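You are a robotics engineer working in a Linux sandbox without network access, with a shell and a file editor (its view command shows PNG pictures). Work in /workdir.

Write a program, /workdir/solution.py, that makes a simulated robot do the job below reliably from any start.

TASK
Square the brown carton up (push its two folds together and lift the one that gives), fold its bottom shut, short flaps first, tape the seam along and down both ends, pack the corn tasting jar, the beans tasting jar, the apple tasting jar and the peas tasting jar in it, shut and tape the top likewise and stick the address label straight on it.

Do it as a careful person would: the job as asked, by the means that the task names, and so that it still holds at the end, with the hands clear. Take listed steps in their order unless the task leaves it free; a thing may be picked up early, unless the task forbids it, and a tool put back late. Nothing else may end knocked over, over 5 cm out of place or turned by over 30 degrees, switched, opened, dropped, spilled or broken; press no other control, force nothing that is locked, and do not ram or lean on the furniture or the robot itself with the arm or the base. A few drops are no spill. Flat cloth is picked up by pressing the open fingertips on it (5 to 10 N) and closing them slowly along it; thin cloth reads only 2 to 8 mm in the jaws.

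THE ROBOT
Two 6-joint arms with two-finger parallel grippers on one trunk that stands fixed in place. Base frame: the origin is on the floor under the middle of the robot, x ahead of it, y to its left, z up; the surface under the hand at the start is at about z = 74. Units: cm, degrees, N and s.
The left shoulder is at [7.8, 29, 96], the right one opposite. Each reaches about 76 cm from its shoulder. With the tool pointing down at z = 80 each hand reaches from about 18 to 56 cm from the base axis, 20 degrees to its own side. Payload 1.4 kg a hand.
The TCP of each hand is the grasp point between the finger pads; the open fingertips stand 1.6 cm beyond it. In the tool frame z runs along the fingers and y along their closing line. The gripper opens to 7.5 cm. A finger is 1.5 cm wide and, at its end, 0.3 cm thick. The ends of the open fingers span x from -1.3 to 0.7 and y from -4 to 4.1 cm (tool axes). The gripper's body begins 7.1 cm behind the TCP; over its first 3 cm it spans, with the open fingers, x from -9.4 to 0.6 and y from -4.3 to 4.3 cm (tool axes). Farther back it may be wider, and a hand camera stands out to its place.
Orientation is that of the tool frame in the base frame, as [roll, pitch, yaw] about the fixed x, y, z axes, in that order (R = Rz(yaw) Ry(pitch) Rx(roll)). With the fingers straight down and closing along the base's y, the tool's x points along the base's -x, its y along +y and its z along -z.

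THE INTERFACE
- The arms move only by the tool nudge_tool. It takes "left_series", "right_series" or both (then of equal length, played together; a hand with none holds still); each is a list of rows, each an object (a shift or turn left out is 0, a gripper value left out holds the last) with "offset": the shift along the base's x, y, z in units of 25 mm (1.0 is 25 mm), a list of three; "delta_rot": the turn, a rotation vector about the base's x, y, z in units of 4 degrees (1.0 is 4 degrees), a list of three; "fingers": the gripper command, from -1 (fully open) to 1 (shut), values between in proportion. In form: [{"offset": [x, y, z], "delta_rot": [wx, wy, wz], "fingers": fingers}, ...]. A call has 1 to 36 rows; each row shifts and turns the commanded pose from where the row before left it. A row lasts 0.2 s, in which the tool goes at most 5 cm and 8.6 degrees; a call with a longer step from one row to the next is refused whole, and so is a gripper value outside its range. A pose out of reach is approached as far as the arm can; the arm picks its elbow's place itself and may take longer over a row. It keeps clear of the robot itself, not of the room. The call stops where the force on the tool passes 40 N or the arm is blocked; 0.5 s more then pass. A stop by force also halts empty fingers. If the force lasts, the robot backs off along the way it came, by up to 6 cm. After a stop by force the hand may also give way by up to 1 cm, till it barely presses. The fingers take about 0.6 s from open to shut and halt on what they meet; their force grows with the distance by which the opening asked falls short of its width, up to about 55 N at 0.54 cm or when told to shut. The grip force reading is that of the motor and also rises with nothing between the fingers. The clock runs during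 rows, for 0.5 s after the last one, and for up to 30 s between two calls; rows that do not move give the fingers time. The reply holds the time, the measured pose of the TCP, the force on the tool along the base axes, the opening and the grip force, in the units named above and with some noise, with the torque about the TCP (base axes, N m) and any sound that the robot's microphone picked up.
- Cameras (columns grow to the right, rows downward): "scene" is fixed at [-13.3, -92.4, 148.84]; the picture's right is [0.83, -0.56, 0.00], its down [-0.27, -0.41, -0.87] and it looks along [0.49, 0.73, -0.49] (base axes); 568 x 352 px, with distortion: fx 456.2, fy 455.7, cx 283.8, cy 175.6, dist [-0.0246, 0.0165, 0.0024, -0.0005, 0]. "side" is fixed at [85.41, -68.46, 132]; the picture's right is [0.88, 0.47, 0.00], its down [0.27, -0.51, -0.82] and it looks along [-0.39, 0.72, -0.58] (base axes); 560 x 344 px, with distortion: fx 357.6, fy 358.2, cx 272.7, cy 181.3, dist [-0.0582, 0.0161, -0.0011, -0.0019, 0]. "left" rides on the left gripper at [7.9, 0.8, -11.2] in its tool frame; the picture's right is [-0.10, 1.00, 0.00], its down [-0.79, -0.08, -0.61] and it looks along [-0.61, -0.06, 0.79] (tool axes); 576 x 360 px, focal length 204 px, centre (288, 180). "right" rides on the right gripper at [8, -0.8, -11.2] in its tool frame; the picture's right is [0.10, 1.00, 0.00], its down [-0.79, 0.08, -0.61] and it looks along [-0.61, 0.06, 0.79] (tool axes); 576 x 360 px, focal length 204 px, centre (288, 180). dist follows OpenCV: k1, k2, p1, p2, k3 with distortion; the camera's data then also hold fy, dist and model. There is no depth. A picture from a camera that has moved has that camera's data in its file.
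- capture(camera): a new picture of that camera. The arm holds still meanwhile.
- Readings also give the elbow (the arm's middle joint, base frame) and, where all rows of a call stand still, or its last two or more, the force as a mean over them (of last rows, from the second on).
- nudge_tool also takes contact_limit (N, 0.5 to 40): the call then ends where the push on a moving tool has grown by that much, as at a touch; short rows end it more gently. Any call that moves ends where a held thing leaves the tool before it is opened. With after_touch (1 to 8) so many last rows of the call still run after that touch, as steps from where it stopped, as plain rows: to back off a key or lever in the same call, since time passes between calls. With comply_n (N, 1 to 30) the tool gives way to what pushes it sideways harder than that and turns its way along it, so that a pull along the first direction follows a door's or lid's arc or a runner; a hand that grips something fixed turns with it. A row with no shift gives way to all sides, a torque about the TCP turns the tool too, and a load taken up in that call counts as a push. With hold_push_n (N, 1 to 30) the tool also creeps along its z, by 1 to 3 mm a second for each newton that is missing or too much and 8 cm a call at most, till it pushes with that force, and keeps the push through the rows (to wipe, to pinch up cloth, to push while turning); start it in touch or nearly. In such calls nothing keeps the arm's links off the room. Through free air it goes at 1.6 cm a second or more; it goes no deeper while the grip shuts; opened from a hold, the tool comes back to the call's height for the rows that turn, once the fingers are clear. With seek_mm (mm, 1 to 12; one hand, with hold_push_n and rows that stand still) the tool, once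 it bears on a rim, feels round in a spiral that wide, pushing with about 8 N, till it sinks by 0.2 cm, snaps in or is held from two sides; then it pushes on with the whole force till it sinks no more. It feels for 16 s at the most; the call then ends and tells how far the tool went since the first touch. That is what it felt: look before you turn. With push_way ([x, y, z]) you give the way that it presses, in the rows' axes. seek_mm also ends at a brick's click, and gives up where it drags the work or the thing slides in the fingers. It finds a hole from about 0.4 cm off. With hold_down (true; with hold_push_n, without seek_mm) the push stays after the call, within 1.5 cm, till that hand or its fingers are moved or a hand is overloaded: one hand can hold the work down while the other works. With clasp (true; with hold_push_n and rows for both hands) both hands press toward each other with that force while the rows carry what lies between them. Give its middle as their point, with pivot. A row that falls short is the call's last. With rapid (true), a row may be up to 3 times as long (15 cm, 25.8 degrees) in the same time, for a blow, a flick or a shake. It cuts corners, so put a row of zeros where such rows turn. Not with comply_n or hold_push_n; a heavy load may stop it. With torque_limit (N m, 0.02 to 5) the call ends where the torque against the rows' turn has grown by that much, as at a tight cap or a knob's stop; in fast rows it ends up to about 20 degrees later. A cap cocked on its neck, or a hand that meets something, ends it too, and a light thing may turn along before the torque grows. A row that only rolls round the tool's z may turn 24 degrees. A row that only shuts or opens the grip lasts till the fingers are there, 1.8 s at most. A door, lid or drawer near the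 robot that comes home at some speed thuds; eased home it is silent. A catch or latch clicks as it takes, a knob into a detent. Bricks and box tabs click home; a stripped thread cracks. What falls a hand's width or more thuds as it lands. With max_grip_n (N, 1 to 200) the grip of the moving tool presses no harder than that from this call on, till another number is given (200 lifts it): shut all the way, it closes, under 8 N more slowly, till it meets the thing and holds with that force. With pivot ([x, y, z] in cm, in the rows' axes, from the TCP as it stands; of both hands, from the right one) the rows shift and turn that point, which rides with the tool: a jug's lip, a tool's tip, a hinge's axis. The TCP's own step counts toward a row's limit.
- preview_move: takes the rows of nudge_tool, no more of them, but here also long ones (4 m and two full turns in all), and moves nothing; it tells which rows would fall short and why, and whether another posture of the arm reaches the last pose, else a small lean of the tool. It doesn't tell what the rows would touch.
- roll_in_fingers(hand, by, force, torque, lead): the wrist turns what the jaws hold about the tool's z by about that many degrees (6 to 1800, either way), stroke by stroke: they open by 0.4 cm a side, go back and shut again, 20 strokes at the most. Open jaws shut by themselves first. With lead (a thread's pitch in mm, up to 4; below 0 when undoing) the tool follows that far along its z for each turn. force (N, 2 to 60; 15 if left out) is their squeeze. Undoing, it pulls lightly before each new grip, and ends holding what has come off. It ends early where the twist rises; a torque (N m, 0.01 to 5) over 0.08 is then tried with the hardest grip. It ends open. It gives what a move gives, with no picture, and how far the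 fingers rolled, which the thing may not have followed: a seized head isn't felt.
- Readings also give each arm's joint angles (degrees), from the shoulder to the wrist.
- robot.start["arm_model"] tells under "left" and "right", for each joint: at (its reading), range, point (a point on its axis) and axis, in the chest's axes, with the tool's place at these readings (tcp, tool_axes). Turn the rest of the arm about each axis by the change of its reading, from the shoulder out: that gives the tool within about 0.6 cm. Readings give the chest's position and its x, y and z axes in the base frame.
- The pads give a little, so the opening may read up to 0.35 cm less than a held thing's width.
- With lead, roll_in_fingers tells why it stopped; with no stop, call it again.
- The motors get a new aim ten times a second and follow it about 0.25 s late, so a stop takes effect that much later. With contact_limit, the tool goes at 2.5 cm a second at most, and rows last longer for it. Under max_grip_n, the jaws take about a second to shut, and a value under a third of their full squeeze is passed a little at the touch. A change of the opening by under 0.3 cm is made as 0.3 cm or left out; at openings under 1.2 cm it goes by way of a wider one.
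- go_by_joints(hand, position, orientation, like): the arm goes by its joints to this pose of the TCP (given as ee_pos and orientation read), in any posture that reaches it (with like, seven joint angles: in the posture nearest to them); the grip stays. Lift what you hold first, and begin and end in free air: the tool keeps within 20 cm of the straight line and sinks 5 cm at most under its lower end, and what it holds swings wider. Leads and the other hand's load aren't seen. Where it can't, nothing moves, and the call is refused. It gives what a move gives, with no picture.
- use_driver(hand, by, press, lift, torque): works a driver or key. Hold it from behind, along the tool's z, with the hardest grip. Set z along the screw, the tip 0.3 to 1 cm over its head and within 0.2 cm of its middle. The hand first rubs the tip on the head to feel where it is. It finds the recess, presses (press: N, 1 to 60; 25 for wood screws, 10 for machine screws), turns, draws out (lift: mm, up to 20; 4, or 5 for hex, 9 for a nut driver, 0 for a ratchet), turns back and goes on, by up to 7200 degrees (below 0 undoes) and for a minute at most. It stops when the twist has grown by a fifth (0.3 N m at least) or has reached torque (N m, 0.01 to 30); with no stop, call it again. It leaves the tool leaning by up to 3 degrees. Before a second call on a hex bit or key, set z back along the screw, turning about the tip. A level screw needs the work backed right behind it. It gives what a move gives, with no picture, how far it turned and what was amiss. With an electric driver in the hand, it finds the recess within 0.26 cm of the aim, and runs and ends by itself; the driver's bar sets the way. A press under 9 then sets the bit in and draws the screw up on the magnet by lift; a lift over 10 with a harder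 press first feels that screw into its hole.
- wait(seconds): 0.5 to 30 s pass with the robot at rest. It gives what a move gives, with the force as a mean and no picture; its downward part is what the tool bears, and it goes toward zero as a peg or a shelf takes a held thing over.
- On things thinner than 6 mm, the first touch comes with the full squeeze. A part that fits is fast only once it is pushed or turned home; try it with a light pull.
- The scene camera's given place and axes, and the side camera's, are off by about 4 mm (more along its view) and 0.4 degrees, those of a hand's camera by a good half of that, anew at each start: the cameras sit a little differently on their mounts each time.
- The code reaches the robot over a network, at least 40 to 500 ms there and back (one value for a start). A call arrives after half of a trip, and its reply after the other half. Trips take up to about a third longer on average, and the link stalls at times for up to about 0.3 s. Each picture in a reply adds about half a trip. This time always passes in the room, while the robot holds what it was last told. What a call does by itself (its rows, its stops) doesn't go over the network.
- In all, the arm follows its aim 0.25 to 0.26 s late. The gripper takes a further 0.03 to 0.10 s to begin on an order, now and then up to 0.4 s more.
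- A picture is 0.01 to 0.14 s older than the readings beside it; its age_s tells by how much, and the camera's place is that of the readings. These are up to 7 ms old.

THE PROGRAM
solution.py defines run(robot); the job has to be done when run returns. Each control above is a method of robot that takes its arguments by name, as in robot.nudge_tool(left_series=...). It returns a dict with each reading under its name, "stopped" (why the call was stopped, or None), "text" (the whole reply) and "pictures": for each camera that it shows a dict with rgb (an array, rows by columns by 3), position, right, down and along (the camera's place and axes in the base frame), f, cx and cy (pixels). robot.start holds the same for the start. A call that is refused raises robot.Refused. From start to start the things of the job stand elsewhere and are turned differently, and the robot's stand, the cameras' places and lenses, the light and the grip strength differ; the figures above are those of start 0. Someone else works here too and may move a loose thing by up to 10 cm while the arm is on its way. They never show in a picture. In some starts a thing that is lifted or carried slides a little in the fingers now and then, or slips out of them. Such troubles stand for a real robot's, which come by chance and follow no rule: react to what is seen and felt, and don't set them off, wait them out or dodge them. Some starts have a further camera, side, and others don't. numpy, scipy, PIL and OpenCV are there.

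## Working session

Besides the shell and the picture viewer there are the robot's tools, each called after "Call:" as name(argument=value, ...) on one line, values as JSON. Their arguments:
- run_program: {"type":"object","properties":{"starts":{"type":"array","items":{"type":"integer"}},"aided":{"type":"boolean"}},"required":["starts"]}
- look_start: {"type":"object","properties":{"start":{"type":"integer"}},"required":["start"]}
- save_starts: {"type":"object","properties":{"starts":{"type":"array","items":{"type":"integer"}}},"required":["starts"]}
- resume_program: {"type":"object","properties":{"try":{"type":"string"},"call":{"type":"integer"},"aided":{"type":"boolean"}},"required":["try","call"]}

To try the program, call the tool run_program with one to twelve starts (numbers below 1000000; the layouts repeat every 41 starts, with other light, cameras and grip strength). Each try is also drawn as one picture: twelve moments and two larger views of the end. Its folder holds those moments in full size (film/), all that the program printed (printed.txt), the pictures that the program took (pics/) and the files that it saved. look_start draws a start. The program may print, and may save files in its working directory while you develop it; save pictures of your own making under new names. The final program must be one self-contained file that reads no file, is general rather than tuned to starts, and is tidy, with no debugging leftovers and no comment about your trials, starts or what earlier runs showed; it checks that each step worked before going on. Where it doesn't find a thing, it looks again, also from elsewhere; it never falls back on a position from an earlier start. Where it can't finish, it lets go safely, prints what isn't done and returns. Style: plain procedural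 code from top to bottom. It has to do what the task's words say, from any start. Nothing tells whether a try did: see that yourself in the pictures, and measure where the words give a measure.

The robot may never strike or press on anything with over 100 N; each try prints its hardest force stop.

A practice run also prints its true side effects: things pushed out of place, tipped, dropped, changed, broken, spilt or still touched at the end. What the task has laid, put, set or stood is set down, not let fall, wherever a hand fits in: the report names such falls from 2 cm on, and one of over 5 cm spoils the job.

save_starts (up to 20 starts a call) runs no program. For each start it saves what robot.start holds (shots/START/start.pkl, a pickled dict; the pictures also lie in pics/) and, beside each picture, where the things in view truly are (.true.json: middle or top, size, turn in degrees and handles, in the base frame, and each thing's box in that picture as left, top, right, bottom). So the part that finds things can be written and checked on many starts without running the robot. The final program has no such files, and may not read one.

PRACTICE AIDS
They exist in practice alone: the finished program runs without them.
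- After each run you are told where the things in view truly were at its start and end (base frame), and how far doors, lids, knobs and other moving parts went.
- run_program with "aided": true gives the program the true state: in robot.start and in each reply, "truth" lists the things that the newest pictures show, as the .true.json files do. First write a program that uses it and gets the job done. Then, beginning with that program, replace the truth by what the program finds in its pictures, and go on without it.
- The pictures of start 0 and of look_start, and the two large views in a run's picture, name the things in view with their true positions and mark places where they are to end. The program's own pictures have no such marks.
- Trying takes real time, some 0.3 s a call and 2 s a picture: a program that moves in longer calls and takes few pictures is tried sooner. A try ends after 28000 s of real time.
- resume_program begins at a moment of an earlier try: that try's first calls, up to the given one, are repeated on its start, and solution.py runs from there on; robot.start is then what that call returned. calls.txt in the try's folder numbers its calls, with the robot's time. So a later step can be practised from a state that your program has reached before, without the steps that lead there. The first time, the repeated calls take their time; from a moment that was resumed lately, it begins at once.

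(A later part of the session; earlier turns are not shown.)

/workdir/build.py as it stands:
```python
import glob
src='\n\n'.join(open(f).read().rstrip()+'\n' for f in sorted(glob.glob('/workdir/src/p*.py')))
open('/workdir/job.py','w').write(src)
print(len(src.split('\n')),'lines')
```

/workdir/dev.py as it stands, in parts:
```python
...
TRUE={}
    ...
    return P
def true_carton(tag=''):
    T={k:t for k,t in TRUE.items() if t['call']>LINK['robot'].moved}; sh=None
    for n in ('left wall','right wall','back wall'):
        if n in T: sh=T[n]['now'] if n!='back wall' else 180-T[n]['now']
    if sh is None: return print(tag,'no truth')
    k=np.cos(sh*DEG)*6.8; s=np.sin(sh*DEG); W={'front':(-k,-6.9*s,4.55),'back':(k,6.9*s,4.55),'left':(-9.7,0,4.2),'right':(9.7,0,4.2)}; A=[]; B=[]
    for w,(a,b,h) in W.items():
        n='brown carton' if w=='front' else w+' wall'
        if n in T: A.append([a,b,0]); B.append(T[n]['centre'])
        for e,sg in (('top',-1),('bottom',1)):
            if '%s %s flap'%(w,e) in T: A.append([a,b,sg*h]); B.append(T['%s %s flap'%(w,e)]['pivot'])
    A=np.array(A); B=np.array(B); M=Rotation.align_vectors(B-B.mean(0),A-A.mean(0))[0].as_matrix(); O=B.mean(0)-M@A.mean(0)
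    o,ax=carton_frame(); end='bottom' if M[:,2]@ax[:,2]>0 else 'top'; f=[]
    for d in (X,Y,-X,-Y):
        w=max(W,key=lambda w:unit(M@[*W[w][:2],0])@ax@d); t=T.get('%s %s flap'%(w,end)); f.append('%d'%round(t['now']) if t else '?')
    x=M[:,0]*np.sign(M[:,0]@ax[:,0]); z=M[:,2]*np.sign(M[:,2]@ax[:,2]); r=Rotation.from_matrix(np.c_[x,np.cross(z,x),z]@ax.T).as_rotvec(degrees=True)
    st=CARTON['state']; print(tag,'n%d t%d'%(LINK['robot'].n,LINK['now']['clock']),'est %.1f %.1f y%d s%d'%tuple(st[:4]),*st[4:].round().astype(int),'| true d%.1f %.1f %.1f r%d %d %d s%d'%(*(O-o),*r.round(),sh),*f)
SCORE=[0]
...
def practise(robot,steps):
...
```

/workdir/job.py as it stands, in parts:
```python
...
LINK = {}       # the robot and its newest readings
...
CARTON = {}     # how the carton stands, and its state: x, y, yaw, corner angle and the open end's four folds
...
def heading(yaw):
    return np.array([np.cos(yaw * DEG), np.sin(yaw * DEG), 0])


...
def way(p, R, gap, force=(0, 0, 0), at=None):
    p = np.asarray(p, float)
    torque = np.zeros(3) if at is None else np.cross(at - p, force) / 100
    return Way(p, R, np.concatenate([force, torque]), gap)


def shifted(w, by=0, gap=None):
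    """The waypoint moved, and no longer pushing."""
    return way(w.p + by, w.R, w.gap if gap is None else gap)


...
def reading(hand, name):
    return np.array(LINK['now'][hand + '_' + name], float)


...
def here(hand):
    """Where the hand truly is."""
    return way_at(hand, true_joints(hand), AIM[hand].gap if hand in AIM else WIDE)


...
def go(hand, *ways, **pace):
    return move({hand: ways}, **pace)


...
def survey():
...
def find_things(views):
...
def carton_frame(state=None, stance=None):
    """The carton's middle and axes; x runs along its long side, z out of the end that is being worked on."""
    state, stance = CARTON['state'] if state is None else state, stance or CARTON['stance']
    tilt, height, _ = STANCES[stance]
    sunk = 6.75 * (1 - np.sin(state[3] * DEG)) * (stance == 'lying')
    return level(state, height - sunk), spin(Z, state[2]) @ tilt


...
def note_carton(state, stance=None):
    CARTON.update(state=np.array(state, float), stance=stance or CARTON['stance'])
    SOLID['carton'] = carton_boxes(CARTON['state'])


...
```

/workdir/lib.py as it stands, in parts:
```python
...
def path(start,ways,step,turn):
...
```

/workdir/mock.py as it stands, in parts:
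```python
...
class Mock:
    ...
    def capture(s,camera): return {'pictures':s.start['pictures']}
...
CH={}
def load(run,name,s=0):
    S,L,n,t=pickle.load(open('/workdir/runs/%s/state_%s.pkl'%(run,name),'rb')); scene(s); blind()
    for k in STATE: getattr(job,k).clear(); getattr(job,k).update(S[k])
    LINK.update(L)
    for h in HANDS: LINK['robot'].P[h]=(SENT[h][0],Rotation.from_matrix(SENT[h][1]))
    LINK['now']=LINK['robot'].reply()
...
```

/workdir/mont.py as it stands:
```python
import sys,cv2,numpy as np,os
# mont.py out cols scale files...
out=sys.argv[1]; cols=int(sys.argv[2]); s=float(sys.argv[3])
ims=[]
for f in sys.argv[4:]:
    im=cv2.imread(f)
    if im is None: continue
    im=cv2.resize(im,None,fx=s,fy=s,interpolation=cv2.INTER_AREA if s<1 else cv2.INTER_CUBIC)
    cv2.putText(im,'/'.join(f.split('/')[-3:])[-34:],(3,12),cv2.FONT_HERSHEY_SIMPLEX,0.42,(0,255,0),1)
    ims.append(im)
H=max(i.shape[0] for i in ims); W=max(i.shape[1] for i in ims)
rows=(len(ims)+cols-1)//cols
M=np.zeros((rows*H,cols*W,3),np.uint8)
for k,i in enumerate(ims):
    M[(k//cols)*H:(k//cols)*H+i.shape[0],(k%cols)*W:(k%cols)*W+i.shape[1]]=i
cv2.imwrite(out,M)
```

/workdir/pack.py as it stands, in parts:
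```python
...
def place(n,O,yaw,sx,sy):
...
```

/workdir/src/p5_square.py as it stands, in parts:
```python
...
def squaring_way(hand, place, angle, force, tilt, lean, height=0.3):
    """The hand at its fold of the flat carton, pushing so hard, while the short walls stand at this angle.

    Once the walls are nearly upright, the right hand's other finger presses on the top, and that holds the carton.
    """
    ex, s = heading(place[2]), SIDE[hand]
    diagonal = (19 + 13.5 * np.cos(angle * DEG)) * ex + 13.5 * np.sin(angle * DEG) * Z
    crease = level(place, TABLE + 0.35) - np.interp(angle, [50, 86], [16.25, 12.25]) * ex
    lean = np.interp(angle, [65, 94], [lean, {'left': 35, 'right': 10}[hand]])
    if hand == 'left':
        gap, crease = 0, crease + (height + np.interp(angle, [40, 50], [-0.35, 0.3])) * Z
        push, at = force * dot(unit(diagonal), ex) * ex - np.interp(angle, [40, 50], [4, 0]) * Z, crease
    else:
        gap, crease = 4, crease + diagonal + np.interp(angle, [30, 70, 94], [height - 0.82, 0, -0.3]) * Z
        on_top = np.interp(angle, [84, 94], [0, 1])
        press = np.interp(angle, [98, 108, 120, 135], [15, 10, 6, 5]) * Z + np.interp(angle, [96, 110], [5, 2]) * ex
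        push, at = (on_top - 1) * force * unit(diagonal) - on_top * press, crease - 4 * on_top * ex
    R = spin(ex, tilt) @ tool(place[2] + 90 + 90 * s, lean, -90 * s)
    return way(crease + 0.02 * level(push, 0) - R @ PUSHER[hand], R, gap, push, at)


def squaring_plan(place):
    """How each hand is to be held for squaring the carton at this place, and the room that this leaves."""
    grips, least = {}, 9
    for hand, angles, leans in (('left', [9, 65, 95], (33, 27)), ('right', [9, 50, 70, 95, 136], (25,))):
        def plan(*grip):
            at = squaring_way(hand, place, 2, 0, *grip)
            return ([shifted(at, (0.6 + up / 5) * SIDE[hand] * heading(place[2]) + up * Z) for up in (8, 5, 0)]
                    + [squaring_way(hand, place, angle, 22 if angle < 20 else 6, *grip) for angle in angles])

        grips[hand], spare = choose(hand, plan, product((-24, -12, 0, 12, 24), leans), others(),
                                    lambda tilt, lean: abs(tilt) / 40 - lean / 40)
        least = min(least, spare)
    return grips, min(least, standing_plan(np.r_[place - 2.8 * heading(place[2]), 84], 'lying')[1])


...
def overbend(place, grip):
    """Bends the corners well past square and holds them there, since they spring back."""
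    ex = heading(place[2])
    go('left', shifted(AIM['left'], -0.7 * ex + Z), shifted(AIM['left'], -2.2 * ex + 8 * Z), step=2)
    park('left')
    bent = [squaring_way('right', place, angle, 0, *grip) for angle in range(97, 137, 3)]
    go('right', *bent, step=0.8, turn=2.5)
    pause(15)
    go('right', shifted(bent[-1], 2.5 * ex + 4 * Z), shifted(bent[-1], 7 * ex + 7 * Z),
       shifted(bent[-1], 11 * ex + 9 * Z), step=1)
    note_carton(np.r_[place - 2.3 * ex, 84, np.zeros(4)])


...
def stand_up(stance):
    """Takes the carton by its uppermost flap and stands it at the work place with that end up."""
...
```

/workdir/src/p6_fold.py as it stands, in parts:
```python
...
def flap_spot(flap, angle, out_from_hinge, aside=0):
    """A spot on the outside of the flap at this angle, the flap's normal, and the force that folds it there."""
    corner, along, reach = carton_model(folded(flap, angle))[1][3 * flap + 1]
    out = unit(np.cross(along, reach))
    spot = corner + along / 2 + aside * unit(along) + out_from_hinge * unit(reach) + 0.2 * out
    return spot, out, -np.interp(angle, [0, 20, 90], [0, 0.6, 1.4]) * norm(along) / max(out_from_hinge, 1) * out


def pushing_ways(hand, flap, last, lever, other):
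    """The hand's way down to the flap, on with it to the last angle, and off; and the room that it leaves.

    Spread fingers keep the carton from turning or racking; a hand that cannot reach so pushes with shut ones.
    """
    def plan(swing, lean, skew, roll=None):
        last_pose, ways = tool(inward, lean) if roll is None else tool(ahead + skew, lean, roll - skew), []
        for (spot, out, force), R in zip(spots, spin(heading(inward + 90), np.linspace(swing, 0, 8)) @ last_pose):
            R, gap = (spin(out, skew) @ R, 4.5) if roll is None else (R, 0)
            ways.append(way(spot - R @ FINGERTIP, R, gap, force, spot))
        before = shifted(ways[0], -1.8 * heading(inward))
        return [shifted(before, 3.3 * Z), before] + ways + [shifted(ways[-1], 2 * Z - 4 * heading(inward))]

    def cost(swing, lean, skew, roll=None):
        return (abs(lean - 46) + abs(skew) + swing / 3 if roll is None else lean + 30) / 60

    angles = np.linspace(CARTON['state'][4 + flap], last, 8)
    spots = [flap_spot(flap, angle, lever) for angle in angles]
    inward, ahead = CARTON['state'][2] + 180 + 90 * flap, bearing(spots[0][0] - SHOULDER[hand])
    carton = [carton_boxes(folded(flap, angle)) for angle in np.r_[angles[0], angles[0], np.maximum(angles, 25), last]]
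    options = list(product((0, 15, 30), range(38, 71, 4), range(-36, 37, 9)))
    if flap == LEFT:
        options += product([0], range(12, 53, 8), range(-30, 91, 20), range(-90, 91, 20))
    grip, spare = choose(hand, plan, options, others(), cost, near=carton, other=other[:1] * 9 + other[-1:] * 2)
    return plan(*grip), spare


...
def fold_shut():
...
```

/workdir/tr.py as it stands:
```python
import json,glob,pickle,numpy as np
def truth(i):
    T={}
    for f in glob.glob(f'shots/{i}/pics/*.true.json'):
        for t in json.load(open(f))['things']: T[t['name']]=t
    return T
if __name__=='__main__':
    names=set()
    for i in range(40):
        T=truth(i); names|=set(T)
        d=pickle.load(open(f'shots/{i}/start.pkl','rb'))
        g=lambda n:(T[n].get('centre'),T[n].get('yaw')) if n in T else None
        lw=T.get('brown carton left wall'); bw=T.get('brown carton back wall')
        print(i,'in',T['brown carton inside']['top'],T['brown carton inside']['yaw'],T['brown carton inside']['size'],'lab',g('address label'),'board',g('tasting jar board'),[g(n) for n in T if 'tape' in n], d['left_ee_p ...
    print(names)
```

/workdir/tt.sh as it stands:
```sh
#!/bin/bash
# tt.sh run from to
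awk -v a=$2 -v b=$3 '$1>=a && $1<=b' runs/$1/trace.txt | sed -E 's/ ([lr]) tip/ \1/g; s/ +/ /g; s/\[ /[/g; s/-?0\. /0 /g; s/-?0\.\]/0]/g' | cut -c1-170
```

View /workdir/runs/089_start21/film.png

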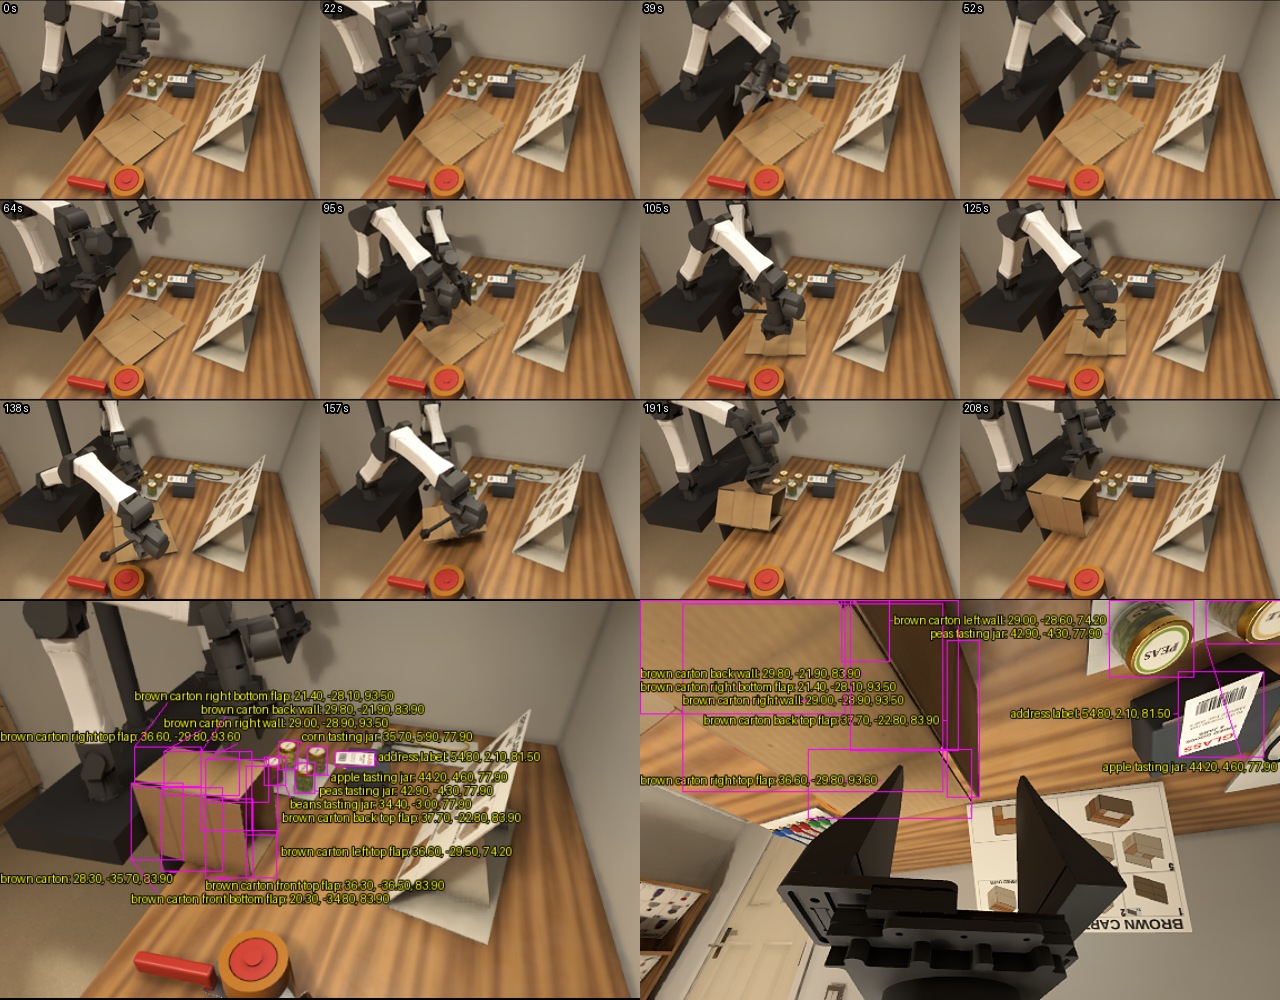

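```bash
cd /workdir; ./tt.sh 089_start21 47 103; echo; ./tt.sh 089_start9 76 112
```

```text
47 travel l[31.1 27.6 96.4] d[0.1 -0.1 0.2] F[0 0 0] T[0 0 0] w7.5
48 travel r[33.5 -39. 95.8] d[-0.1 0 0 ] F[0 1 0] T[0 0 0] w7.5
49 travel l[46.4 -21.9 81.1] d[-0.1 -0.2 0.2] F[-3 4 1] T[0 0 -0.1] w0.0
50 travel r[34.4 -40.1 81.2] d[0 0 0.3] F[0 0 2] T[0 0 0] w0.0
53 settle flat carton 3 [44.2 -30.7 -123.3] 0.49
54 travel r[34.4 -40.1 81.2] d[-0.1 0 0.3] F[0 0 1] T[0 0 0] w0.0
55 slide_flat l[46.5 -21.8 75.9] d[0 -0.1 0.3] F[0 0 2] T[0 0 0] w0.0 r[34.4 -40.2 75.8] d[0 0 0.2] F[0 0 2] T[0 0 0] w0.0
56 slide_flat l[33.5 -23.2 75.7] d[0 -0.1 0.1] F[-1 1 0] T[0 0 0] w0.0 r[42.6 -42.8 75.6] d[-0.2 0.2 0 ] F[0 0 -1] T[0.1 0 0 ] w0.0
57 slide_flat l[33.3 -23.2 80.8] d[-0.1 -0.1 -0.1] F[0 0 0] T[-0.1 0 0 ] w0.0 r[42.8 -42.9 81. ] d[0 0.2 0.1] F[0 1 0] T[0 0 0] w0.0
60 settle flat carton 3 [41.5 -29.4 -73.8] 0.25
60 settle flat carton 3 [42.7 -28.5 -79.8] 0.48
61 travel l[31.2 27.8 96.3] d[0.2 0.1 0.2] F[1 -1 1] T[0 0 0] w0.0
62 travel r[33.5 -38.9 95.8] d[-0.1 0.2 0 ] F[1 -1 2] T[0 0 0] w0.0
63 travel l[37.2 -15.2 81. ] d[0 0.1 0.1] F[-1 1 0] T[0 0.1 0 ] w0.0
64 travel r[46.7 -41. 81.1] d[-0.2 -0.1 0.2] F[-2 0 1] T[0 0 0] w0.0
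67 settle flat carton 3 [42.7 -28.5 -79.8] 0.47
68 travel r[46.7 -41. 81.1] d[-0.2 -0.1 0.1] F[-2 1 1] T[0 0 0] w0.0
69 slide_flat l[37.2 -15.3 75.9] d[0 -0.1 0.3] F[0 0 1] T[0 0 0] w0.0 r[46.9 -41. 75.8] d[0 -0.1 0.2] F[-1 -1 0] T[0 0 0] w0.0
70 slide_flat l[35.2 -18.6 75.6] d[-0.1 0 0 ] F[1 -1 0] T[0 0 0] w0.0 r[51.1 -41.1 75.6] d[-0.2 -0.2 0 ] F[1 -1 0] T[0 0 0] w0.0
71 slide_flat l[35.3 -18.6 80.9] d[0 0 0] F[1 -1 -2] T[0 0 0] w0.0 r[51.1 -41.1 80.8] d[-0.2 -0.2 -0.1] F[0 0 0] T[0 0 0] w0.0
74 settle flat carton 3 [43.7 -29.9 -64.1] 0.46
75 travel r[50.5 -44.5 80.3] d[-0.1 -0.1 0.2] F[-3 1 0] T[0 0 0] w4.0
76 travel l[36. -13.5 79.2] d[-0.1 0 -0.1] F[2 -2 -2] T[0 0 0] w0.0
79 settle flat carton 3 [43.7 -29.9 -64.1] 0.40
80 travel r[50.5 -44.5 80.3] d[-0.1 -0.1 0.2] F[-3 2 -1] T[0 0 0] w4.0
81 raise_walls l[36.4 -14.5 75.5] d[0 -0.1 0.2] F[-1 1 1] T[0 0 0] w0.0 r[50.2 -43.8 76.3] d[-0.1 -0.1 0.2] F[1 -1 1] T[0 0 0] w4.0
82 hands_at l[36.1 -14. 74.3] d[-0.3 0.3 0.4] F[-4 8 19] T[-0.1 0 0 ] w0.0 r[50.3 -43.8 75.5] d[0.1 -0.2 0.6] F[2 -3 12] T[-0.1 0 0 ] w4.0
83 hands_at l[36.2 -13.9 74.3] d[-0.3 0.4 0 ] F[-2 4 6] T[0 0 0] w0.0 r[50.2 -43.8 75.5] d[0 -0.1 0.1] F[1 -1 3] T[0 0 0] w4.0
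84 hands_at l[36.1 -13.9 74.3] d[-0.3 0.5 0.3] F[-5 6 9] T[0 0 0] w0.0 r[50.3 -43.8 76.1] d[0 -0.1 0 ] F[0 0 -1] T[0 0 0] w4.0
85 hands_at l[36.1 -13.9 74.3] d[-0.3 0.5 0.3] F[-4 6 9] T[0 0 0] w0.0 r[50.2 -43.7 76.2] d[0 -0.1 0.1] F[2 -1 0] T[0 0 0] w4.0
86 raise_walls r[49.6 -42.4 76.2] d[0 -0.1 0.1] F[1 -1 0] T[0 0 0] w4.0
87 raise_walls l[35.8 -13.9 74.2] d[-0.5 0.1 0.2] F[-5 10 9] T[0 0.1 0.1] w0.0 r[49.7 -42.2 75.9] d[0.4 -0.4 -0.2] F[4 -8 0] T[-0.2 -0.1 -0.1] w4.1
88 raise_walls l[35.3 -13.5 74. ] d[-1. 0.7 0 ] F[-10 16 6] T[0.1 0.2 0.1] w0.0 r[50.1 -42.1 77. ] d[0.9 -0.8 -0.8] F[8 -17 1] T[-0.3 -0.2 -0.2] w4.2
89 raise_walls l[35.9 -13.8 74.2] d[-0.3 0.2 0.2] F[-7 7 10] T[0 0 0.1] w0.0 r[48.1 -39.7 83.8] d[0.2 -0.7 -0.4] F[5 -7 3] T[-0.2 -0.1 -0.1] w4.0
90 raise_walls l[36.5 -14.4 74. ] d[-1.4 2.9 -0.5] F[-15 21 27] T[0 0.1 0.1] w0.0 r[45.6 -32.6 88.1] d[0.8 -0.6 0.2] F[1 -6 21] T[0.1 0.1 0 ] w4.0
91 overbend l[37.2 -15.6 82.7] d[0.1 -0.1 0.1] F[0 -1 -2] T[0 0 0] w0.0
92 travel l[31.2 27.7 96.3] d[0.2 0 0.1] F[1 0 0] T[0 0 0] w0.0
93 overbend r[41.6 -24.2 84.4] d[0.5 0.1 0.5] F[0 -2 15] T[-0.1 0.1 0.1] w4.0
95 overbend r[45.8 -34.2 92.9] d[-0.1 0 0.1] F[-3 1 0] T[0 0 0] w4.0
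96 travel r[35.9 -27.5 92.9] d[0 -0.1 0.1] F[2 0 1] T[0 0 0] w7.5
100 travel r[35.9 -33. 96. ] d[-0.1 0 0 ] F[-1 1 -3] T[0 0 0] w7.5
102 travel r[34.8 -21.6 96.3] d[-0.1 0.1 0.3] F[-3 -1 -1] T[0 0 0] w7.5

77 travel r[27.8 -4.7 91.5] d[-0.1 0.2 0.1] F[0 1 0] T[0 0 0] w7.5
78 stand_up r[33.5 -7.5 87.7] d[0.1 0.1 0 ] F[0 1 0] T[0 0 0] w7.5
79 set_jaws r[33.5 -7.6 88. ] d[0.1 0 0.3] F[-1 2 0] T[-0.1 -0.1 0 ] w2.0
80 stand_up r[34.7 -8.2 90 ] d[0 0.2 0.1] F[-1 1 -1] T[0 -0.1 0 ] w2.3
81 set_jaws r[35.1 -8.5 90.9] d[0.3 -0.1 0.9] F[-1 1 2] T[-0.1 -0.3 0 ] w0.3
82 stand_up r[46.2 -13.3 96.3] d[1.2 -0.7 1.1] F[0 -2 6] T[-0.1 -0.2 -0.1] w0.3
83 travel r[38.3 -15.2 94. ] d[0.1 0.4 0.1] F[2 2 0] T[0 -0.1 0 ] w0.3
84 stand_up r[36.5 -14.5 93.3] d[-1.6 1. 1.4] F[-2 1 15] T[-0.1 -0.3 0 ] w0.3
85 set_jaws r[38. -15.4 92.1] d[-0.2 0.2 0.2] F[0 0 -1] T[0 0 0] w4.0
86 stand_up r[35.6 -13.9 97.3] d[0 0.2 -0.1] F[0 -1 0] T[0 0 0] w4.0
87 travel r[33.4 -12.2 95.8] d[-0.1 0.1 0 ] F[1 0 1] T[0 0 0] w7.5
92 travel r[43.4 -10.8 97.8] d[-0.1 -0.1 0.2] F[-2 -1 -1] T[0 0 0] w7.5
93 fold_short_flaps r[42.1 -10 89.3] d[0 0 0] F[2 0 1] T[0 0 0] w7.5
94 travel l[26.2 -1.9 96.2] d[-0.2 0.1 0.2] F[0 -2 0] T[0 0 0] w4.5
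95 fold_short_flaps l[29.8 -2.9 87.6] d[-1. 1.3 -1.6] F[-1 2 0] T[0 0 0] w4.5 r[43.2 -9.9 89.6] d[1. 0.1 0.3] F[2 0 0] T[0 0 0] w7.5
96 fold_short_flaps r[40.9 -13.7 95.2] d[-0.1 0 0 ] F[0 1 0] T[0 0 0] w7.5
101 fold_short_flaps r[35.6 -10.9 89.6] d[1.4 0.2 0.3] F[3 -2 3] T[0.3 0.2 -0.1] w7.5
103 fold_short_flaps l[27.2 -2.5 91.7] d[-0.1 -0.1 0.3] F[0 -1 0] T[0 0 0] w4.5
104 travel l[37.1 1.1 97.9] d[0.2 -0.1 0.2] F[-2 0 0] T[0 0 0] w4.5
109 travel l[20.8 -4.2 95.6] d[0 0.3 0.5] F[1 0 0] T[0 0 0] w7.5
111 travel l[35.1 6.8 95.5] d[-0.3 0.1 0.3] F[1 0 0] T[0.1 0 0 ] w7.5
```

```bash
cd /workdir; ls runs/089_start21/film runs/089_start9/film runs/089_start9/pics | tr '\n' ' '; sed -n 88,97p runs/089_start21/calls.txt | cut -c1-150; ./tt.sh 089_start9 47 71; python3 mont.py tmp/m.png 2 1 $(ls runs/089_start21/film/* | sed -n '10,11p')
```

```text
runs/089_start21/film: 00_0s.png 01_22s.png 02_39s.png 03_52s.png 04_64s.png 05_95s.png 06_105s.png 07_125s.png 08_138s.png 09_157s.png 10_191s.png 11_208s.png  runs/089_start9/film: 00_0s.png 01_20s.png 02_40s.png 03_59s.png 04_72s.png 05_88s.png 06_105s.png 07_128s.png 08_150s.png 09_177s.png 10_201s.png 11_222s.png  runs/089_start9/pics: 000_left.json 000_left.png 000_right.json 000_right.png 000_scene.json 000_scene.png 000_side.json 000_side.png 003_left.json 003_left.png 006_left.json 006_left.png 008_left.json 008_left.png 011_left.json 011_left.png 013_left.json 013_left.png 015_left.json 015_left.png 018_left.json 018_left.png 020_left.json 020_left.png 023_left.json 023_left.png 025_left.json 025_left.png 029_right.json 029_right.png 031_right.json 031_right.png 034_right.json 034_right.png 036_right.json 036_right.png 038_right.json 038_right.png 041_right.json 041_right.png 044_right.json 044_right.png 046_right.json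 046_right.png 049_right.json 049_right.png 051_right.json 051_right.png 054_scene.json 054_scene.png 055_side.json 055_side.png 060_right.json 060_right.png 061_scene.json 061_scene.png 062_side.json 062_side.png 085_right.json 085_right.png 087_scene.json 087_scene.png 088_side.json 088_side.png 091_right.json 091_right.png 092_scene.json 092_scene.png 093_side.json 093_side.png 107_right.json 107_right.png 108_scene.json 108_scene.png 109_side.json 109_side.png 118_left.json 118_left.png 119_right.json 119_right.png 120_scene.json 120_scene.png 121_side.json 121_side.png 127_left.json 127_left.png 128_right.json 128_right.png 129_scene.json 129_scene.png 130_side.json 130_side.png 132_left.json 132_left.png 135_left.json 135_left.png 136_scene.json 136_scene.png 137_side.json 137_side.png 88 153.5 s nudge_tool
89 157.0 s nudge_tool
90 161.4 s nudge_tool
91 163.2 s nudge_tool
92 166.3 s nudge_tool
93 169.7 s nudge_tool
94 185.3 s wait
95 189.4 s nudge_tool
96 190.8 s nudge_tool
97 191.0 s capture
47 travel r[29.2 -29.5 80.2] d[0.1 -0.1 0 ] F[-1 0 1] T[0 0 0] w4.0
48 travel l[44.3 1.1 79.2] d[-0.4 0.2 0 ] F[-3 1 0] T[0 0 0] w0.0
51 settle flat carton 3 [36.3 -14.9 -117.1] 0.43
52 travel r[29.1 -29.5 80.2] d[0 -0.1 0 ] F[0 0 0] T[0 0 0] w4.0
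53 raise_walls l[44.2 0.3 75.4] d[-0.1 0.1 0.1] F[-1 1 2] T[0 0 0] w0.0 r[29.5 -28.4 76.2] d[-0.1 0.1 0 ] F[1 0 1] T[0 0 0] w4.0
54 hands_at l[43.9 0.6 74.1] d[-0.4 0.3 0.2] F[-3 4 9] T[0 0 0] w0.0 r[29.5 -28.6 75. ] d[-0.1 -0.1 0.1] F[-1 -3 13] T[-0.3 0.1 0 ] w4.0
55 hands_at l[43.9 0.6 74.2] d[-0.4 0.3 0 ] F[-3 3 6] T[0 0 0] w0.0 r[29.5 -28.6 75. ] d[0 -0.1 0 ] F[-2 -2 6] T[-0.1 0.1 0 ] w4.0
56 hands_at l[43.9 0.6 74.1] d[-0.4 0.3 0.3] F[-2 3 5] T[0 0 0] w0.0 r[29.4 -28.5 75.6] d[-0.1 0 0 ] F[1 0 -1] T[0 0 0] w4.0
57 hands_at l[43.9 0.6 74.1] d[-0.4 0.3 0.3] F[-1 3 5] T[0 0 0] w0.0 r[29.5 -28.4 75.6] d[-0.1 0.1 0 ] F[0 -1 -1] T[0 0 0] w4.0
58 raise_walls r[30.1 -27.1 75.5] d[-0.2 0 0 ] F[-1 -2 0] T[0 0 0] w4.0
59 raise_walls l[43.9 0.6 74.1] d[-0.4 0.4 0.3] F[4 13 14] T[0.1 -0.1 0 ] w0.0 r[30.3 -26.9 75.6] d[0 0.1 0 ] F[-3 -6 -1] T[-0.1 0.1 0 ] w4.1
60 raise_walls l[43.9 0.7 74. ] d[-0.3 0.7 0.2] F[8 25 15] T[0.1 -0.2 0.1] w0.0 r[30.3 -26.9 77.1] d[-0.2 -0.2 -0.1] F[-9 -16 0] T[-0.3 0.2 0 ] w4.2
61 raise_walls l[43.9 0.6 74.1] d[-0.4 0.4 0.2] F[1 9 13] T[0.1 0 0.1] w0.0 r[31.8 -24.3 83.7] d[0 -0.1 -0.1] F[-2 -4 1] T[-0.2 0 0 ] w4.0
62 raise_walls l[42.7 -3.2 74.5] d[0.2 0.2 0 ] F[2 6 -1] T[-0.5 0.1 0.2] w0.0 r[35.5 -17.2 88.1] d[0.2 0.2 0.2] F[0 -4 23] T[-0.5 0.2 0 ] w4.0
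63 overbend l[43.5 -1.5 82.3] d[0 -0.1 -0.1] F[0 -1 -1] T[0 0 0] w0.0
64 travel l[32.7 27.9 96.4] d[0.2 -0.1 0.2] F[0 0 1] T[0 0 0] w0.0
65 overbend r[38.9 -10 84.3] d[-0.1 -0.1 0.5] F[-1 -4 14] T[-0.3 0.1 0 ] w4.0
67 overbend r[34.1 -19.6 92.8] d[0.1 0.1 0 ] F[1 0 0] T[0 0 0] w4.0
68 travel r[32.1 -15.1 93. ] d[-0.1 0.2 0.1] F[2 0 0] T[0 0 0] w7.5
```

View /workdir/tmp/m.png

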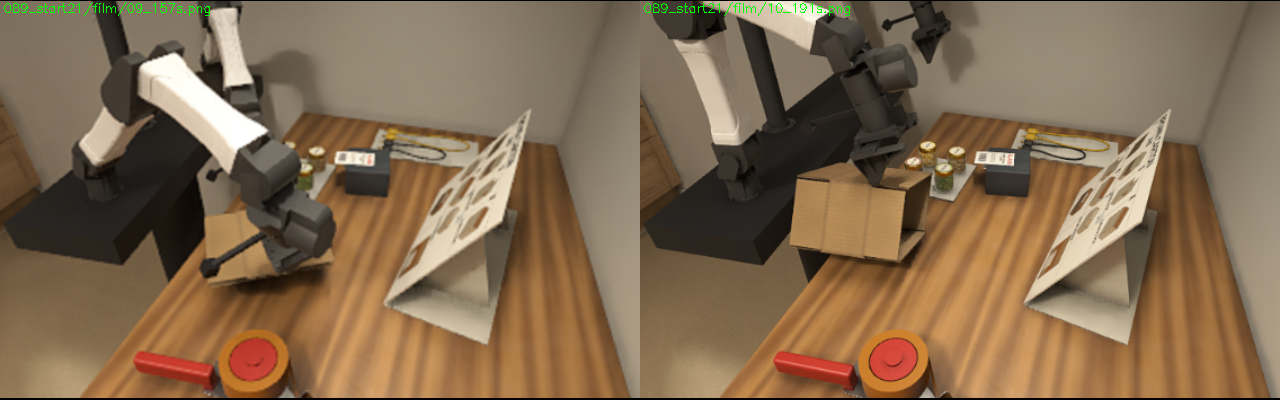

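```bash
cd /workdir; P=runs/089_start9/pics; python3 mont.py tmp/m.png 2 1 $P/109_side.png $P/121_side.png $P/118_left.png $P/119_right.png
```

```text
(no output)
```

View /workdir/tmp/m.png

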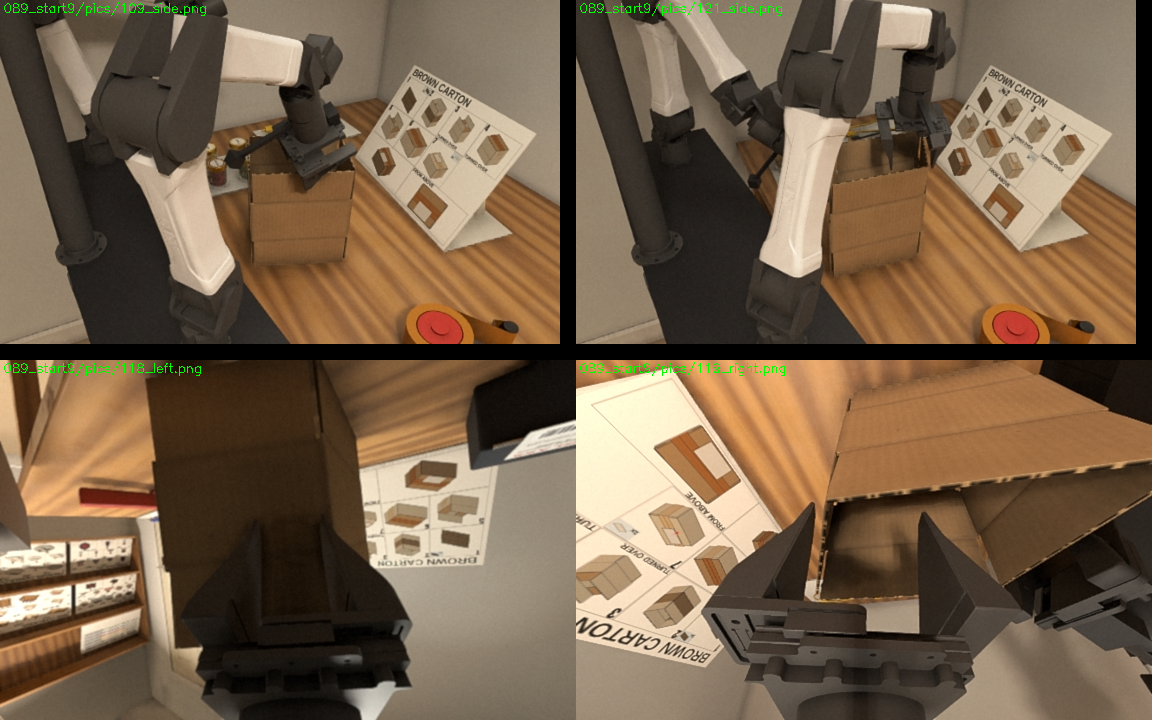

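```bash
cd /workdir; cat >> dev.py <<'E'
def short(tag=''):
    for c in ('scene','side','left','right'):
        if c in LINK['cameras']:
            LINK['robot'].capture(camera=c)
            if sum(t['call']>LINK['robot'].moved for k,t in TRUE.items() if 'flap' in k)>=7: break
    true_carton(tag,True)
def stepwise(*names):
    m0=job.move
    def move(ways,**k):
        if not any(x.name in names for x in traceback.extract_stack()[-4:]): return m0(ways,**k)
        for t in zip(*ways.values()):
            r=m0({h:[w] for h,w in zip(ways,t)},**k); o,ax=carton_frame()
            short(' '.join('%s%s F%s'%(h[0],((here(h).p+1.6*here(h).R[:,2]-o)@ax).round(1),(reading(h,'force')@ax).round().astype(int)) for h in ways).replace('  ',' ').replace('[ ','['))
        return r
    job.move=move
E
python3 - <<'E'
s=open('/workdir/dev.py').read()
s=s.replace("def true_carton(tag=''):","def true_carton(tag='',brief=False):")
s=s.replace("    st=CARTON['state']; print(tag,'n%d","    if brief: return print(tag,'| d%.1f %.1f %.1f r%d %d %d s%d'%(*(O-o)@ax,*r.round(),sh),*f)\n    st=CARTON['state']; print(tag,'n%d")
open('/workdir/dev.py','w').write(s)
s=open('/workdir/src/p5_square.py').read()
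s=s.replace("np.interp(angle, [50, 86], [16.25, 12.25])","np.interp(angle, [58, 88], [16.25, 12.25])")
s=s.replace("np.interp(angle, [40, 50], [-0.35, 0.3])","np.interp(angle, [40, 50, 60], [-0.35, 0.4, 1.2])")
s=s.replace("""    go('right', shifted(bent[-1], 2.5 * ex + 4 * Z), shifted(bent[-1], 7 * ex + 7 * Z),
       shifted(bent[-1], 11 * ex + 9 * Z), step=1)
    note_carton(np.r_[place - 2.3 * ex, 84, np.zeros(4)])""","""    eased = [way(w.p, w.R, w.gap, -7 * Z) for w in bent[::-1]]
    go('right', *eased, shifted(bent[0], 2 * ex + 0.5 * Z), shifted(bent[0], 4 * ex + 5 * Z), step=0.8, turn=2.5)
    note_carton(np.r_[place - 2.8 * ex - 2 * ex, 90, np.zeros(4)])""").replace("place - 2.8 * ex - 2 * ex","place - 4.5 * ex")
s=s.replace("np.r_[place - 2.8 * heading(place[2]), 84]","np.r_[place - 4.5 * heading(place[2]), 90]")
open('/workdir/src/p5_square.py','w').write(s)
E
python3 build.py; cat > solution.py <<'E'
import sys; sys.path.insert(0,'/workdir')
from dev import *
def run(robot):
    stepwise('fold_short_flaps'); c0=job.choose
    def ch(*a,**k):
        r=c0(*a,**k); print('choose',r); return r
    job.choose=ch
    practise(robot,[('found',lambda:find_things(survey())),('squared',square_up),('stood',lambda:stand_up('on legs')),('folded',fold_short_flaps)])
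E
cat shut.py
```

```text
1380 lines
from lib import *
import geo
def shut(zO):
    def now(tag):
        O,a,b,c=carton(tag+' %s %s'%(force('left').round(),force('right').round())); return np.array([O[0],O[1],zO]),az(a*np.sign(a[0]))
    O,yaw=now('free'); f=dirn(yaw); s=dirn(yaw+90)
    def push(k,t): o=geo.flap_frame(O,yaw,k)[1]; return -(np.cos(t*D)*o+np.sin(t*D)*Z)
    def holder(t,r,F=0):
        R=tool(yaw,15*(1-t/90),90); tip=geo.on_flap(O,yaw,0,t,r,-4); u=R[:,1]*np.sign(R[:,1]@f)
        return pressing('right',tip-3.9*u-1.3*R[:,2],R,F*push(0,t),at=tip-3.9*u*(t>80))
    def P(h,k,t,r,e,R,F=0): return pressing(h,geo.on_flap(O,yaw,k,t,r,e)-1.3*R[:,2],R,F*push(k,t))
    R1=tool(yaw-20,50,-90); sh=lambda w,d:(w[0]+d,w[1])
    jgo(left=[([26,8,94],tool(-40,35,-45)),sh(P('left',2,0,3.5,-3,R1),-3*f+2*Z)],right=[sh(holder(0,4),5*Z+1.5*f)],f={'left':1,'right':-1})
    both([sh(P('left',2,0,3.5,-3,R1),-f)],[sh(holder(0,4),1.5*f)],step=1.2); now('at')
    T=np.arange(0,56,5.)
    both([P('left',2,t,3.5,-3,R1,5*min(1,t/25)) for t in T],[holder(t,4,4.4*min(1,t/25)) for t in T],step=0.6); now('t55')
    go('left',*[P('left',2,t,3.5-0.8*(t-55)/40,-3,R1,6) for t in np.arange(60,101,5.)],step=0.6); now('n100')
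    go('right',*[holder(t,4+1.8*min(1,(t-55)/20),4.4) for t in np.arange(60,96,5.)],step=0.5); now('hold')
    R2=tool(yaw-70,70,0)
    go('left',P('left',2,90,2.7,-3,R1),sh(P('left',2,90,2.7,-3,R1),-6*f+2*Z),step=1); now('away'); cap('right')
    jgo(left=[([26,6,90],tool(-40,55,-45)),sh(P('left',1,0,5,3,R2),3*s)])
    go('left',*[P('left',1,t,5,3,R2,5.5*min(1,t/25)) for t in T],step=0.6); now('l55')
    R3=tool(yaw+75,50,-60); R4=tool(yaw-42,52)
    go('right',sh(holder(90,5.8),0*Z),sh(holder(90,5.8),9*Z),step=1.2); now('out')
    jgo(right=[sh(holder(90,5.8),9*Z-6*s),sh(P('right',3,0,5,3,R3),-5*s+3*Z)],f={'right':1})
    both([P('left',1,55,5,3,R4,5.5)],[P('right',3,-8,5,3,R3)],step=1,turn=3); now('set')
    go('right',*[P('right',3,t,5,3,R3,5.5*min(1,t/25)) for t in T],step=0.6); now('r55')
    T=np.arange(60,96,5.)
    both([P('left',1,t,5,3,R4,6) for t in T],[P('right',3,t,5,3,R3,8) for t in T],step=0.6); O,yaw=now('90')
    top=np.array([O[0],O[1],zO+4.75]); f=dirn(yaw); s=dirn(yaw+90)
    Rt=Rot.from_rotvec(-12*D*f).as_matrix()@R4
    go('left',pressing('left',top-4*f+1.0*Z-1.45*Rt[:,2],Rt,-6*Z),step=0.6,turn=3,f=-1); now('open')
    go('left',pressing('left',top-4*f+0.4*Z-1.45*R4[:,2],R4,-14*Z),step=0.4,turn=3); now('level')
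    go('right',P('right',3,90,5,3,R3),sh(P('right',3,90,5,3,R3),3*Z-2*s),([36,-28,94],None)); now('held')
```

Call:
resume_program(try="089_start9", call=91, aided=true)

```text
start 9: the program ran to its end; ended at 214 s after 55 calls; force stops 0; side effects: gift back is still touched; gift left is still touched; picture: runs/090_start9/film.png
truly, at the start (base frame, cm): corn tasting jar middle [33.4, 30.4, 77.9], turned -100.0 degrees; brown carton inside top [35.9, -7.3, 81.1], turned -117.0 degrees; beans tasting jar middle [31.9, 21.5, 77.9], turned -100.0 degrees; apple tasting jar middle [41.9, 28.9, 77.9], turned -100.0 degrees; peas tasting jar middle [40.4, 20.1, 77.9], turned -100.0 degrees; address label middle [51.4, 14.8, 81.5], turned -93.0 degrees; brown carton left bottom flap middle [33.9, -3.1, 74.8], turned to 0.0 degrees (shut 90.0, open 0.0); brown carton front bottom flap middle [32.3, -5.4, 74.2], turned to 0.0 degrees (shut 90.0, open 0.0); brown carton left wall middle [40.7, -6.6, 74.8], turned to 2.0 degrees (shut 90.0, open 0.0); brown carton back bottom flap middle [26.1, -17.4, 75.0], turned to 0.0 degrees (shut 90.0, open 0.0); brown carton right bottom flap middle [25.2, -20.1, 74.4], turned to -0.0 degrees (shut 90.0, open 0.0); brown carton back wall middle [33.3, -21.1, 75.0], turned to 178.0 degrees (shut 90.0, open 0.0); tasting jar board middle [36.9, 25.2, 74.4], turned -100.0 degrees; brown carton left top flap middle [47.4, -10.1, 74.8], turned to 0.0 degrees (shut 90.0, open 0.0); brown carton front top flap middle [46.5, -12.7, 74.2], turned to 0.0 degrees (shut 90.0, open 0.0); brown carton right wall middle [32.0, -23.6, 74.4], turned to 2.0 degrees (shut 90.0, open 0.0)
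truly, at the end (base frame, cm): brown carton middle [27.9, -4.9, 85.4], turned -145.0 degrees; corn tasting jar middle [33.4, 30.4, 77.9], turned -100.0 degrees; beans tasting jar middle [31.9, 21.5, 77.9], turned -100.0 degrees; apple tasting jar middle [41.9, 28.9, 77.9], turned -100.0 degrees; peas tasting jar middle [40.4, 20.1, 77.9], turned -100.0 degrees; address label middle [51.4, 14.8, 81.5], turned -93.0 degrees; brown carton front bottom flap middle [27.8, -4.8, 93.4], turned to -1.3 degrees (shut 90.0, open 0.0); brown carton left bottom flap middle [37.0, -6.3, 93.0], turned to 1.5 degrees (shut 90.0, open 0.0); brown carton back bottom flap middle [30.4, -18.8, 93.4], turned to -4.9 degrees (shut 90.0, open 0.0); brown carton left wall middle [37.1, -6.3, 85.4], turned to 64.3 degrees (shut 90.0, open 0.0); brown carton back wall middle [30.2, -18.5, 85.4], turned to 115.7 degrees (shut 90.0, open 0.0); brown carton right bottom flap middle [21.1, -17.1, 93.0], turned to 1.3 degrees (shut 90.0, open 0.0); brown carton left top flap middle [37.1, -6.3, 77.8], turned to -0.3 degrees (shut 90.0, open 0.0); brown carton front top flap middle [27.9, -4.9, 77.4], turned to 0.8 degrees (shut 90.0, open 0.0); brown carton right wall middle [21.0, -17.2, 85.4], turned to 64.3 degrees (shut 90.0, open 0.0); brown carton back top flap middle [30.2, -18.6, 77.4], turned to -0.4 degrees (shut 90.0, open 0.0)
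truly, parts that move: brown carton left bottom flap turns from 90 (shut) to 0 (open) degrees: 0 at the start, 0 to 8.1 on the way, 1.5 at the end; brown carton front bottom flap turns from 90 (shut) to 0 (open) degrees: 0 at the start, -5 to 0 on the way, -1.3 at the end; brown carton left wall turns from 90 (shut) to 0 (open) degrees: 2 at the start, 2 to 135 on the way, 64.3 at the end; brown carton back bottom flap turns from 90 (shut) to 0 (open) degrees: 0 at the start, -20.6 to 0 on the way, -4.9 at the end; brown carton right bottom flap turns from 90 (shut) to 0 (open) degrees: -0 at the start, -0 to 8.5 on the way, 1.3 at the end; brown carton back wall turns from 90 (shut) to 0 (open) degrees: 178 at the start, 45 to 178 on the way, 115.7 at the end; brown carton left top flap turns from 90 (shut) to 0 (open) degrees: 0 at the start, -4.1 to 0 on the way, -0.3 at the end; brown carton front top flap turns from 90 (shut) to 0 (open) degrees: 0 at the start, -2.3 to 10.1 on the way, 0.8 at the end
choose ((0, 12), np.float64(2.0645486217302365))
choose ((0, 58, -9), np.float64(0.6914328686147946))
r[7.5 0.2 4.2] F[-1 -1 0] | d-0.1 0.1 0.1 r0 0 1 s90 0 0 0 -5
r[5.9 0.1 4. ] F[2 1 0] | d-0.2 0.2 0.1 r0 0 1 s89 0 0 0 -5
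l[-11.8 -0.1  7.6] F[-1 0 1] r[5.9 0.1 4. ] F[1 1 0] | d-0.2 0.2 0.1 r0 0 1 s89 0 0 0 -5
l[-10.1  0.1  7.4] F[-1 2 0] r[5.9 0.2 4. ] F[1 1 0] | d-0.1 0.1 0.1 r0 0 1 s89 0 0 1 -5
l[-9.4 0.1 7.4] F[-4 0 -1] r[6.4 0.4 4.1] F[3 2 -1] | d0.3 0.2 0.1 r0 0 1 s88 1 0 6 -5
l[-8.8 0.4 7. ] F[-3 -1 2] r[6.7 0.4 4.1] F[3 1 -1] | d0.7 -0.9 0.1 r0 0 8 s79 2 -1 8 -5
l[-8.6 0.5 6. ] F[-4 1 0] r[6.8 0.5 4. ] F[3 1 1] | d0.8 -1.1 0.1 r0 0 11 s74 3 -3 8 -5
l[-8.7 0.8 4.7] F[-4 0 1] r[6.8 0.6 4. ] F[4 1 1] | d0.8 -1.1 0.1 r0 0 11 s71 3 -4 6 -5
l[-8.2 0.7 4. ] F[-6 0 4] r[6.9 0.6 4.2] F[3 -1 1] | d1.0 -1.2 0.1 r0 0 13 s67 4 -4 3 -5
l[-7.6 0.2 3.9] F[-6 0 8] r[7.1 0.7 4.3] F[5 1 1] | d1.3 -1.3 0.1 r0 0 15 s64 5 -5 2 -5
l[-7.2 -0.  3.8] F[-9 -1 14] r[7.4 0.9 4.3] F[3 -3 2] | d1.7 -1.2 0.1 r0 0 17 s64 5 -5 1 -5
r[7.6 0.2 4.1] F[-2 -1 -2] | d1.5 -1.0 0.1 r0 0 16 s67 1 -1 1 -5
r[6.8 -3.5 9.7] F[0 1 -1] | d1.5 -1.2 0.1 r0 0 15 s68 1 -1 1 -5
see 0.34 n124 t186 est 35.3 -8.2 y-13 s89 1 -7 103 -3 | true d2.1 -0.9 0.1 r0 0 1 s68 1 -1 1 -5
choose ((0, 12), np.float64(1.7418530767783778))
r[7.1 -3.8 10.1] F[-1 -1 0] | d2.3 0.1 0.1 r0 0 3 s68 1 -1 1 -5
r[6.2 -3.7 10. ] F[2 0 1] | d1.8 0.1 0.1 r0 0 2 s64 2 -1 1 -5
r[4.9 -3.5 9.9] F[3 0 2] | d1.2 -0.2 0.1 r0 0 3 s61 8 -2 1 -5
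r[3.1 -3.7 9.2] F[2 1 2] | d-0.5 -1.5 0.1 r0 0 13 s51 7 -2 1 -5
r[2.8 -3.5 8.8] F[2 -1 11] | d-0.7 -1.4 0.1 r0 0 14 s48 7 -3 1 -5
r[2.8 -3.2 8.3] F[-1 -3 22] | d-0.8 -1.3 0.1 r0 0 14 s48 8 -3 1 -5
r[3.7 -2.8 7.7] F[-2 -5 30] | d-0.5 -0.6 0.3 r2 2 14 s48 8 -3 1 -5
r[1.3 -3.2 4.1] F[3 0 1] | d-2.9 -1.8 0.1 r0 0 27 s42 4 -1 1 -5
l[-6.1 3.8 3.9] F[-2 2 -1] | d-2.9 -2.3 0.1 r0 0 32 s42 5 -3 1 -5
l[-9.1 3.7 6.3] F[0 1 -1] | d-5.2 -4.8 0.0 r0 0 48 s64 2 -1 1 -5
== folded n146 t214
```

```bash
cd /workdir; python3 - <<'E'
s=open('/workdir/src/p6_fold.py').read()
s=s.replace("np.interp(angle, [0, 20, 90], [0, 0.6, 1.4])","np.interp(angle, [0, 12, 90], [0, 1.2, 1.4])")
s=s.replace("spots = [flap_spot(flap, angle, lever) for angle in angles]","spots = [flap_spot(flap, angle, np.interp(angle, [45, 90], [5.8, lever])) for angle in angles]")
s=s.replace("return [shifted(before, 3.3 * Z), before]","return [shifted(before, 1.5 * Z), before]")
open('/workdir/src/p6_fold.py','w').write(s)
E
python3 build.py; cat > tmp/t5.py <<'E'
import sys; sys.path.insert(0,'/workdir')
from mock import *
load('089_start9','stood',9); fold_shut(); print(CH)
E
python3 tmp/t5.py
```

```text
1380 lines
{'spanning_ways:1342r': ((0, 12), np.float64(2.0645486217302365)), 'pushing_ways:1326l': ((0, 52, -30, 70), np.float64(1.1570965323238247)), 'pushing_ways:1326r': ((0, 46, 0), np.float64(2.8399542278490912)), 'glance:961r': ((0, 55, 0), np.float64(3.9422111577246826))}
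```

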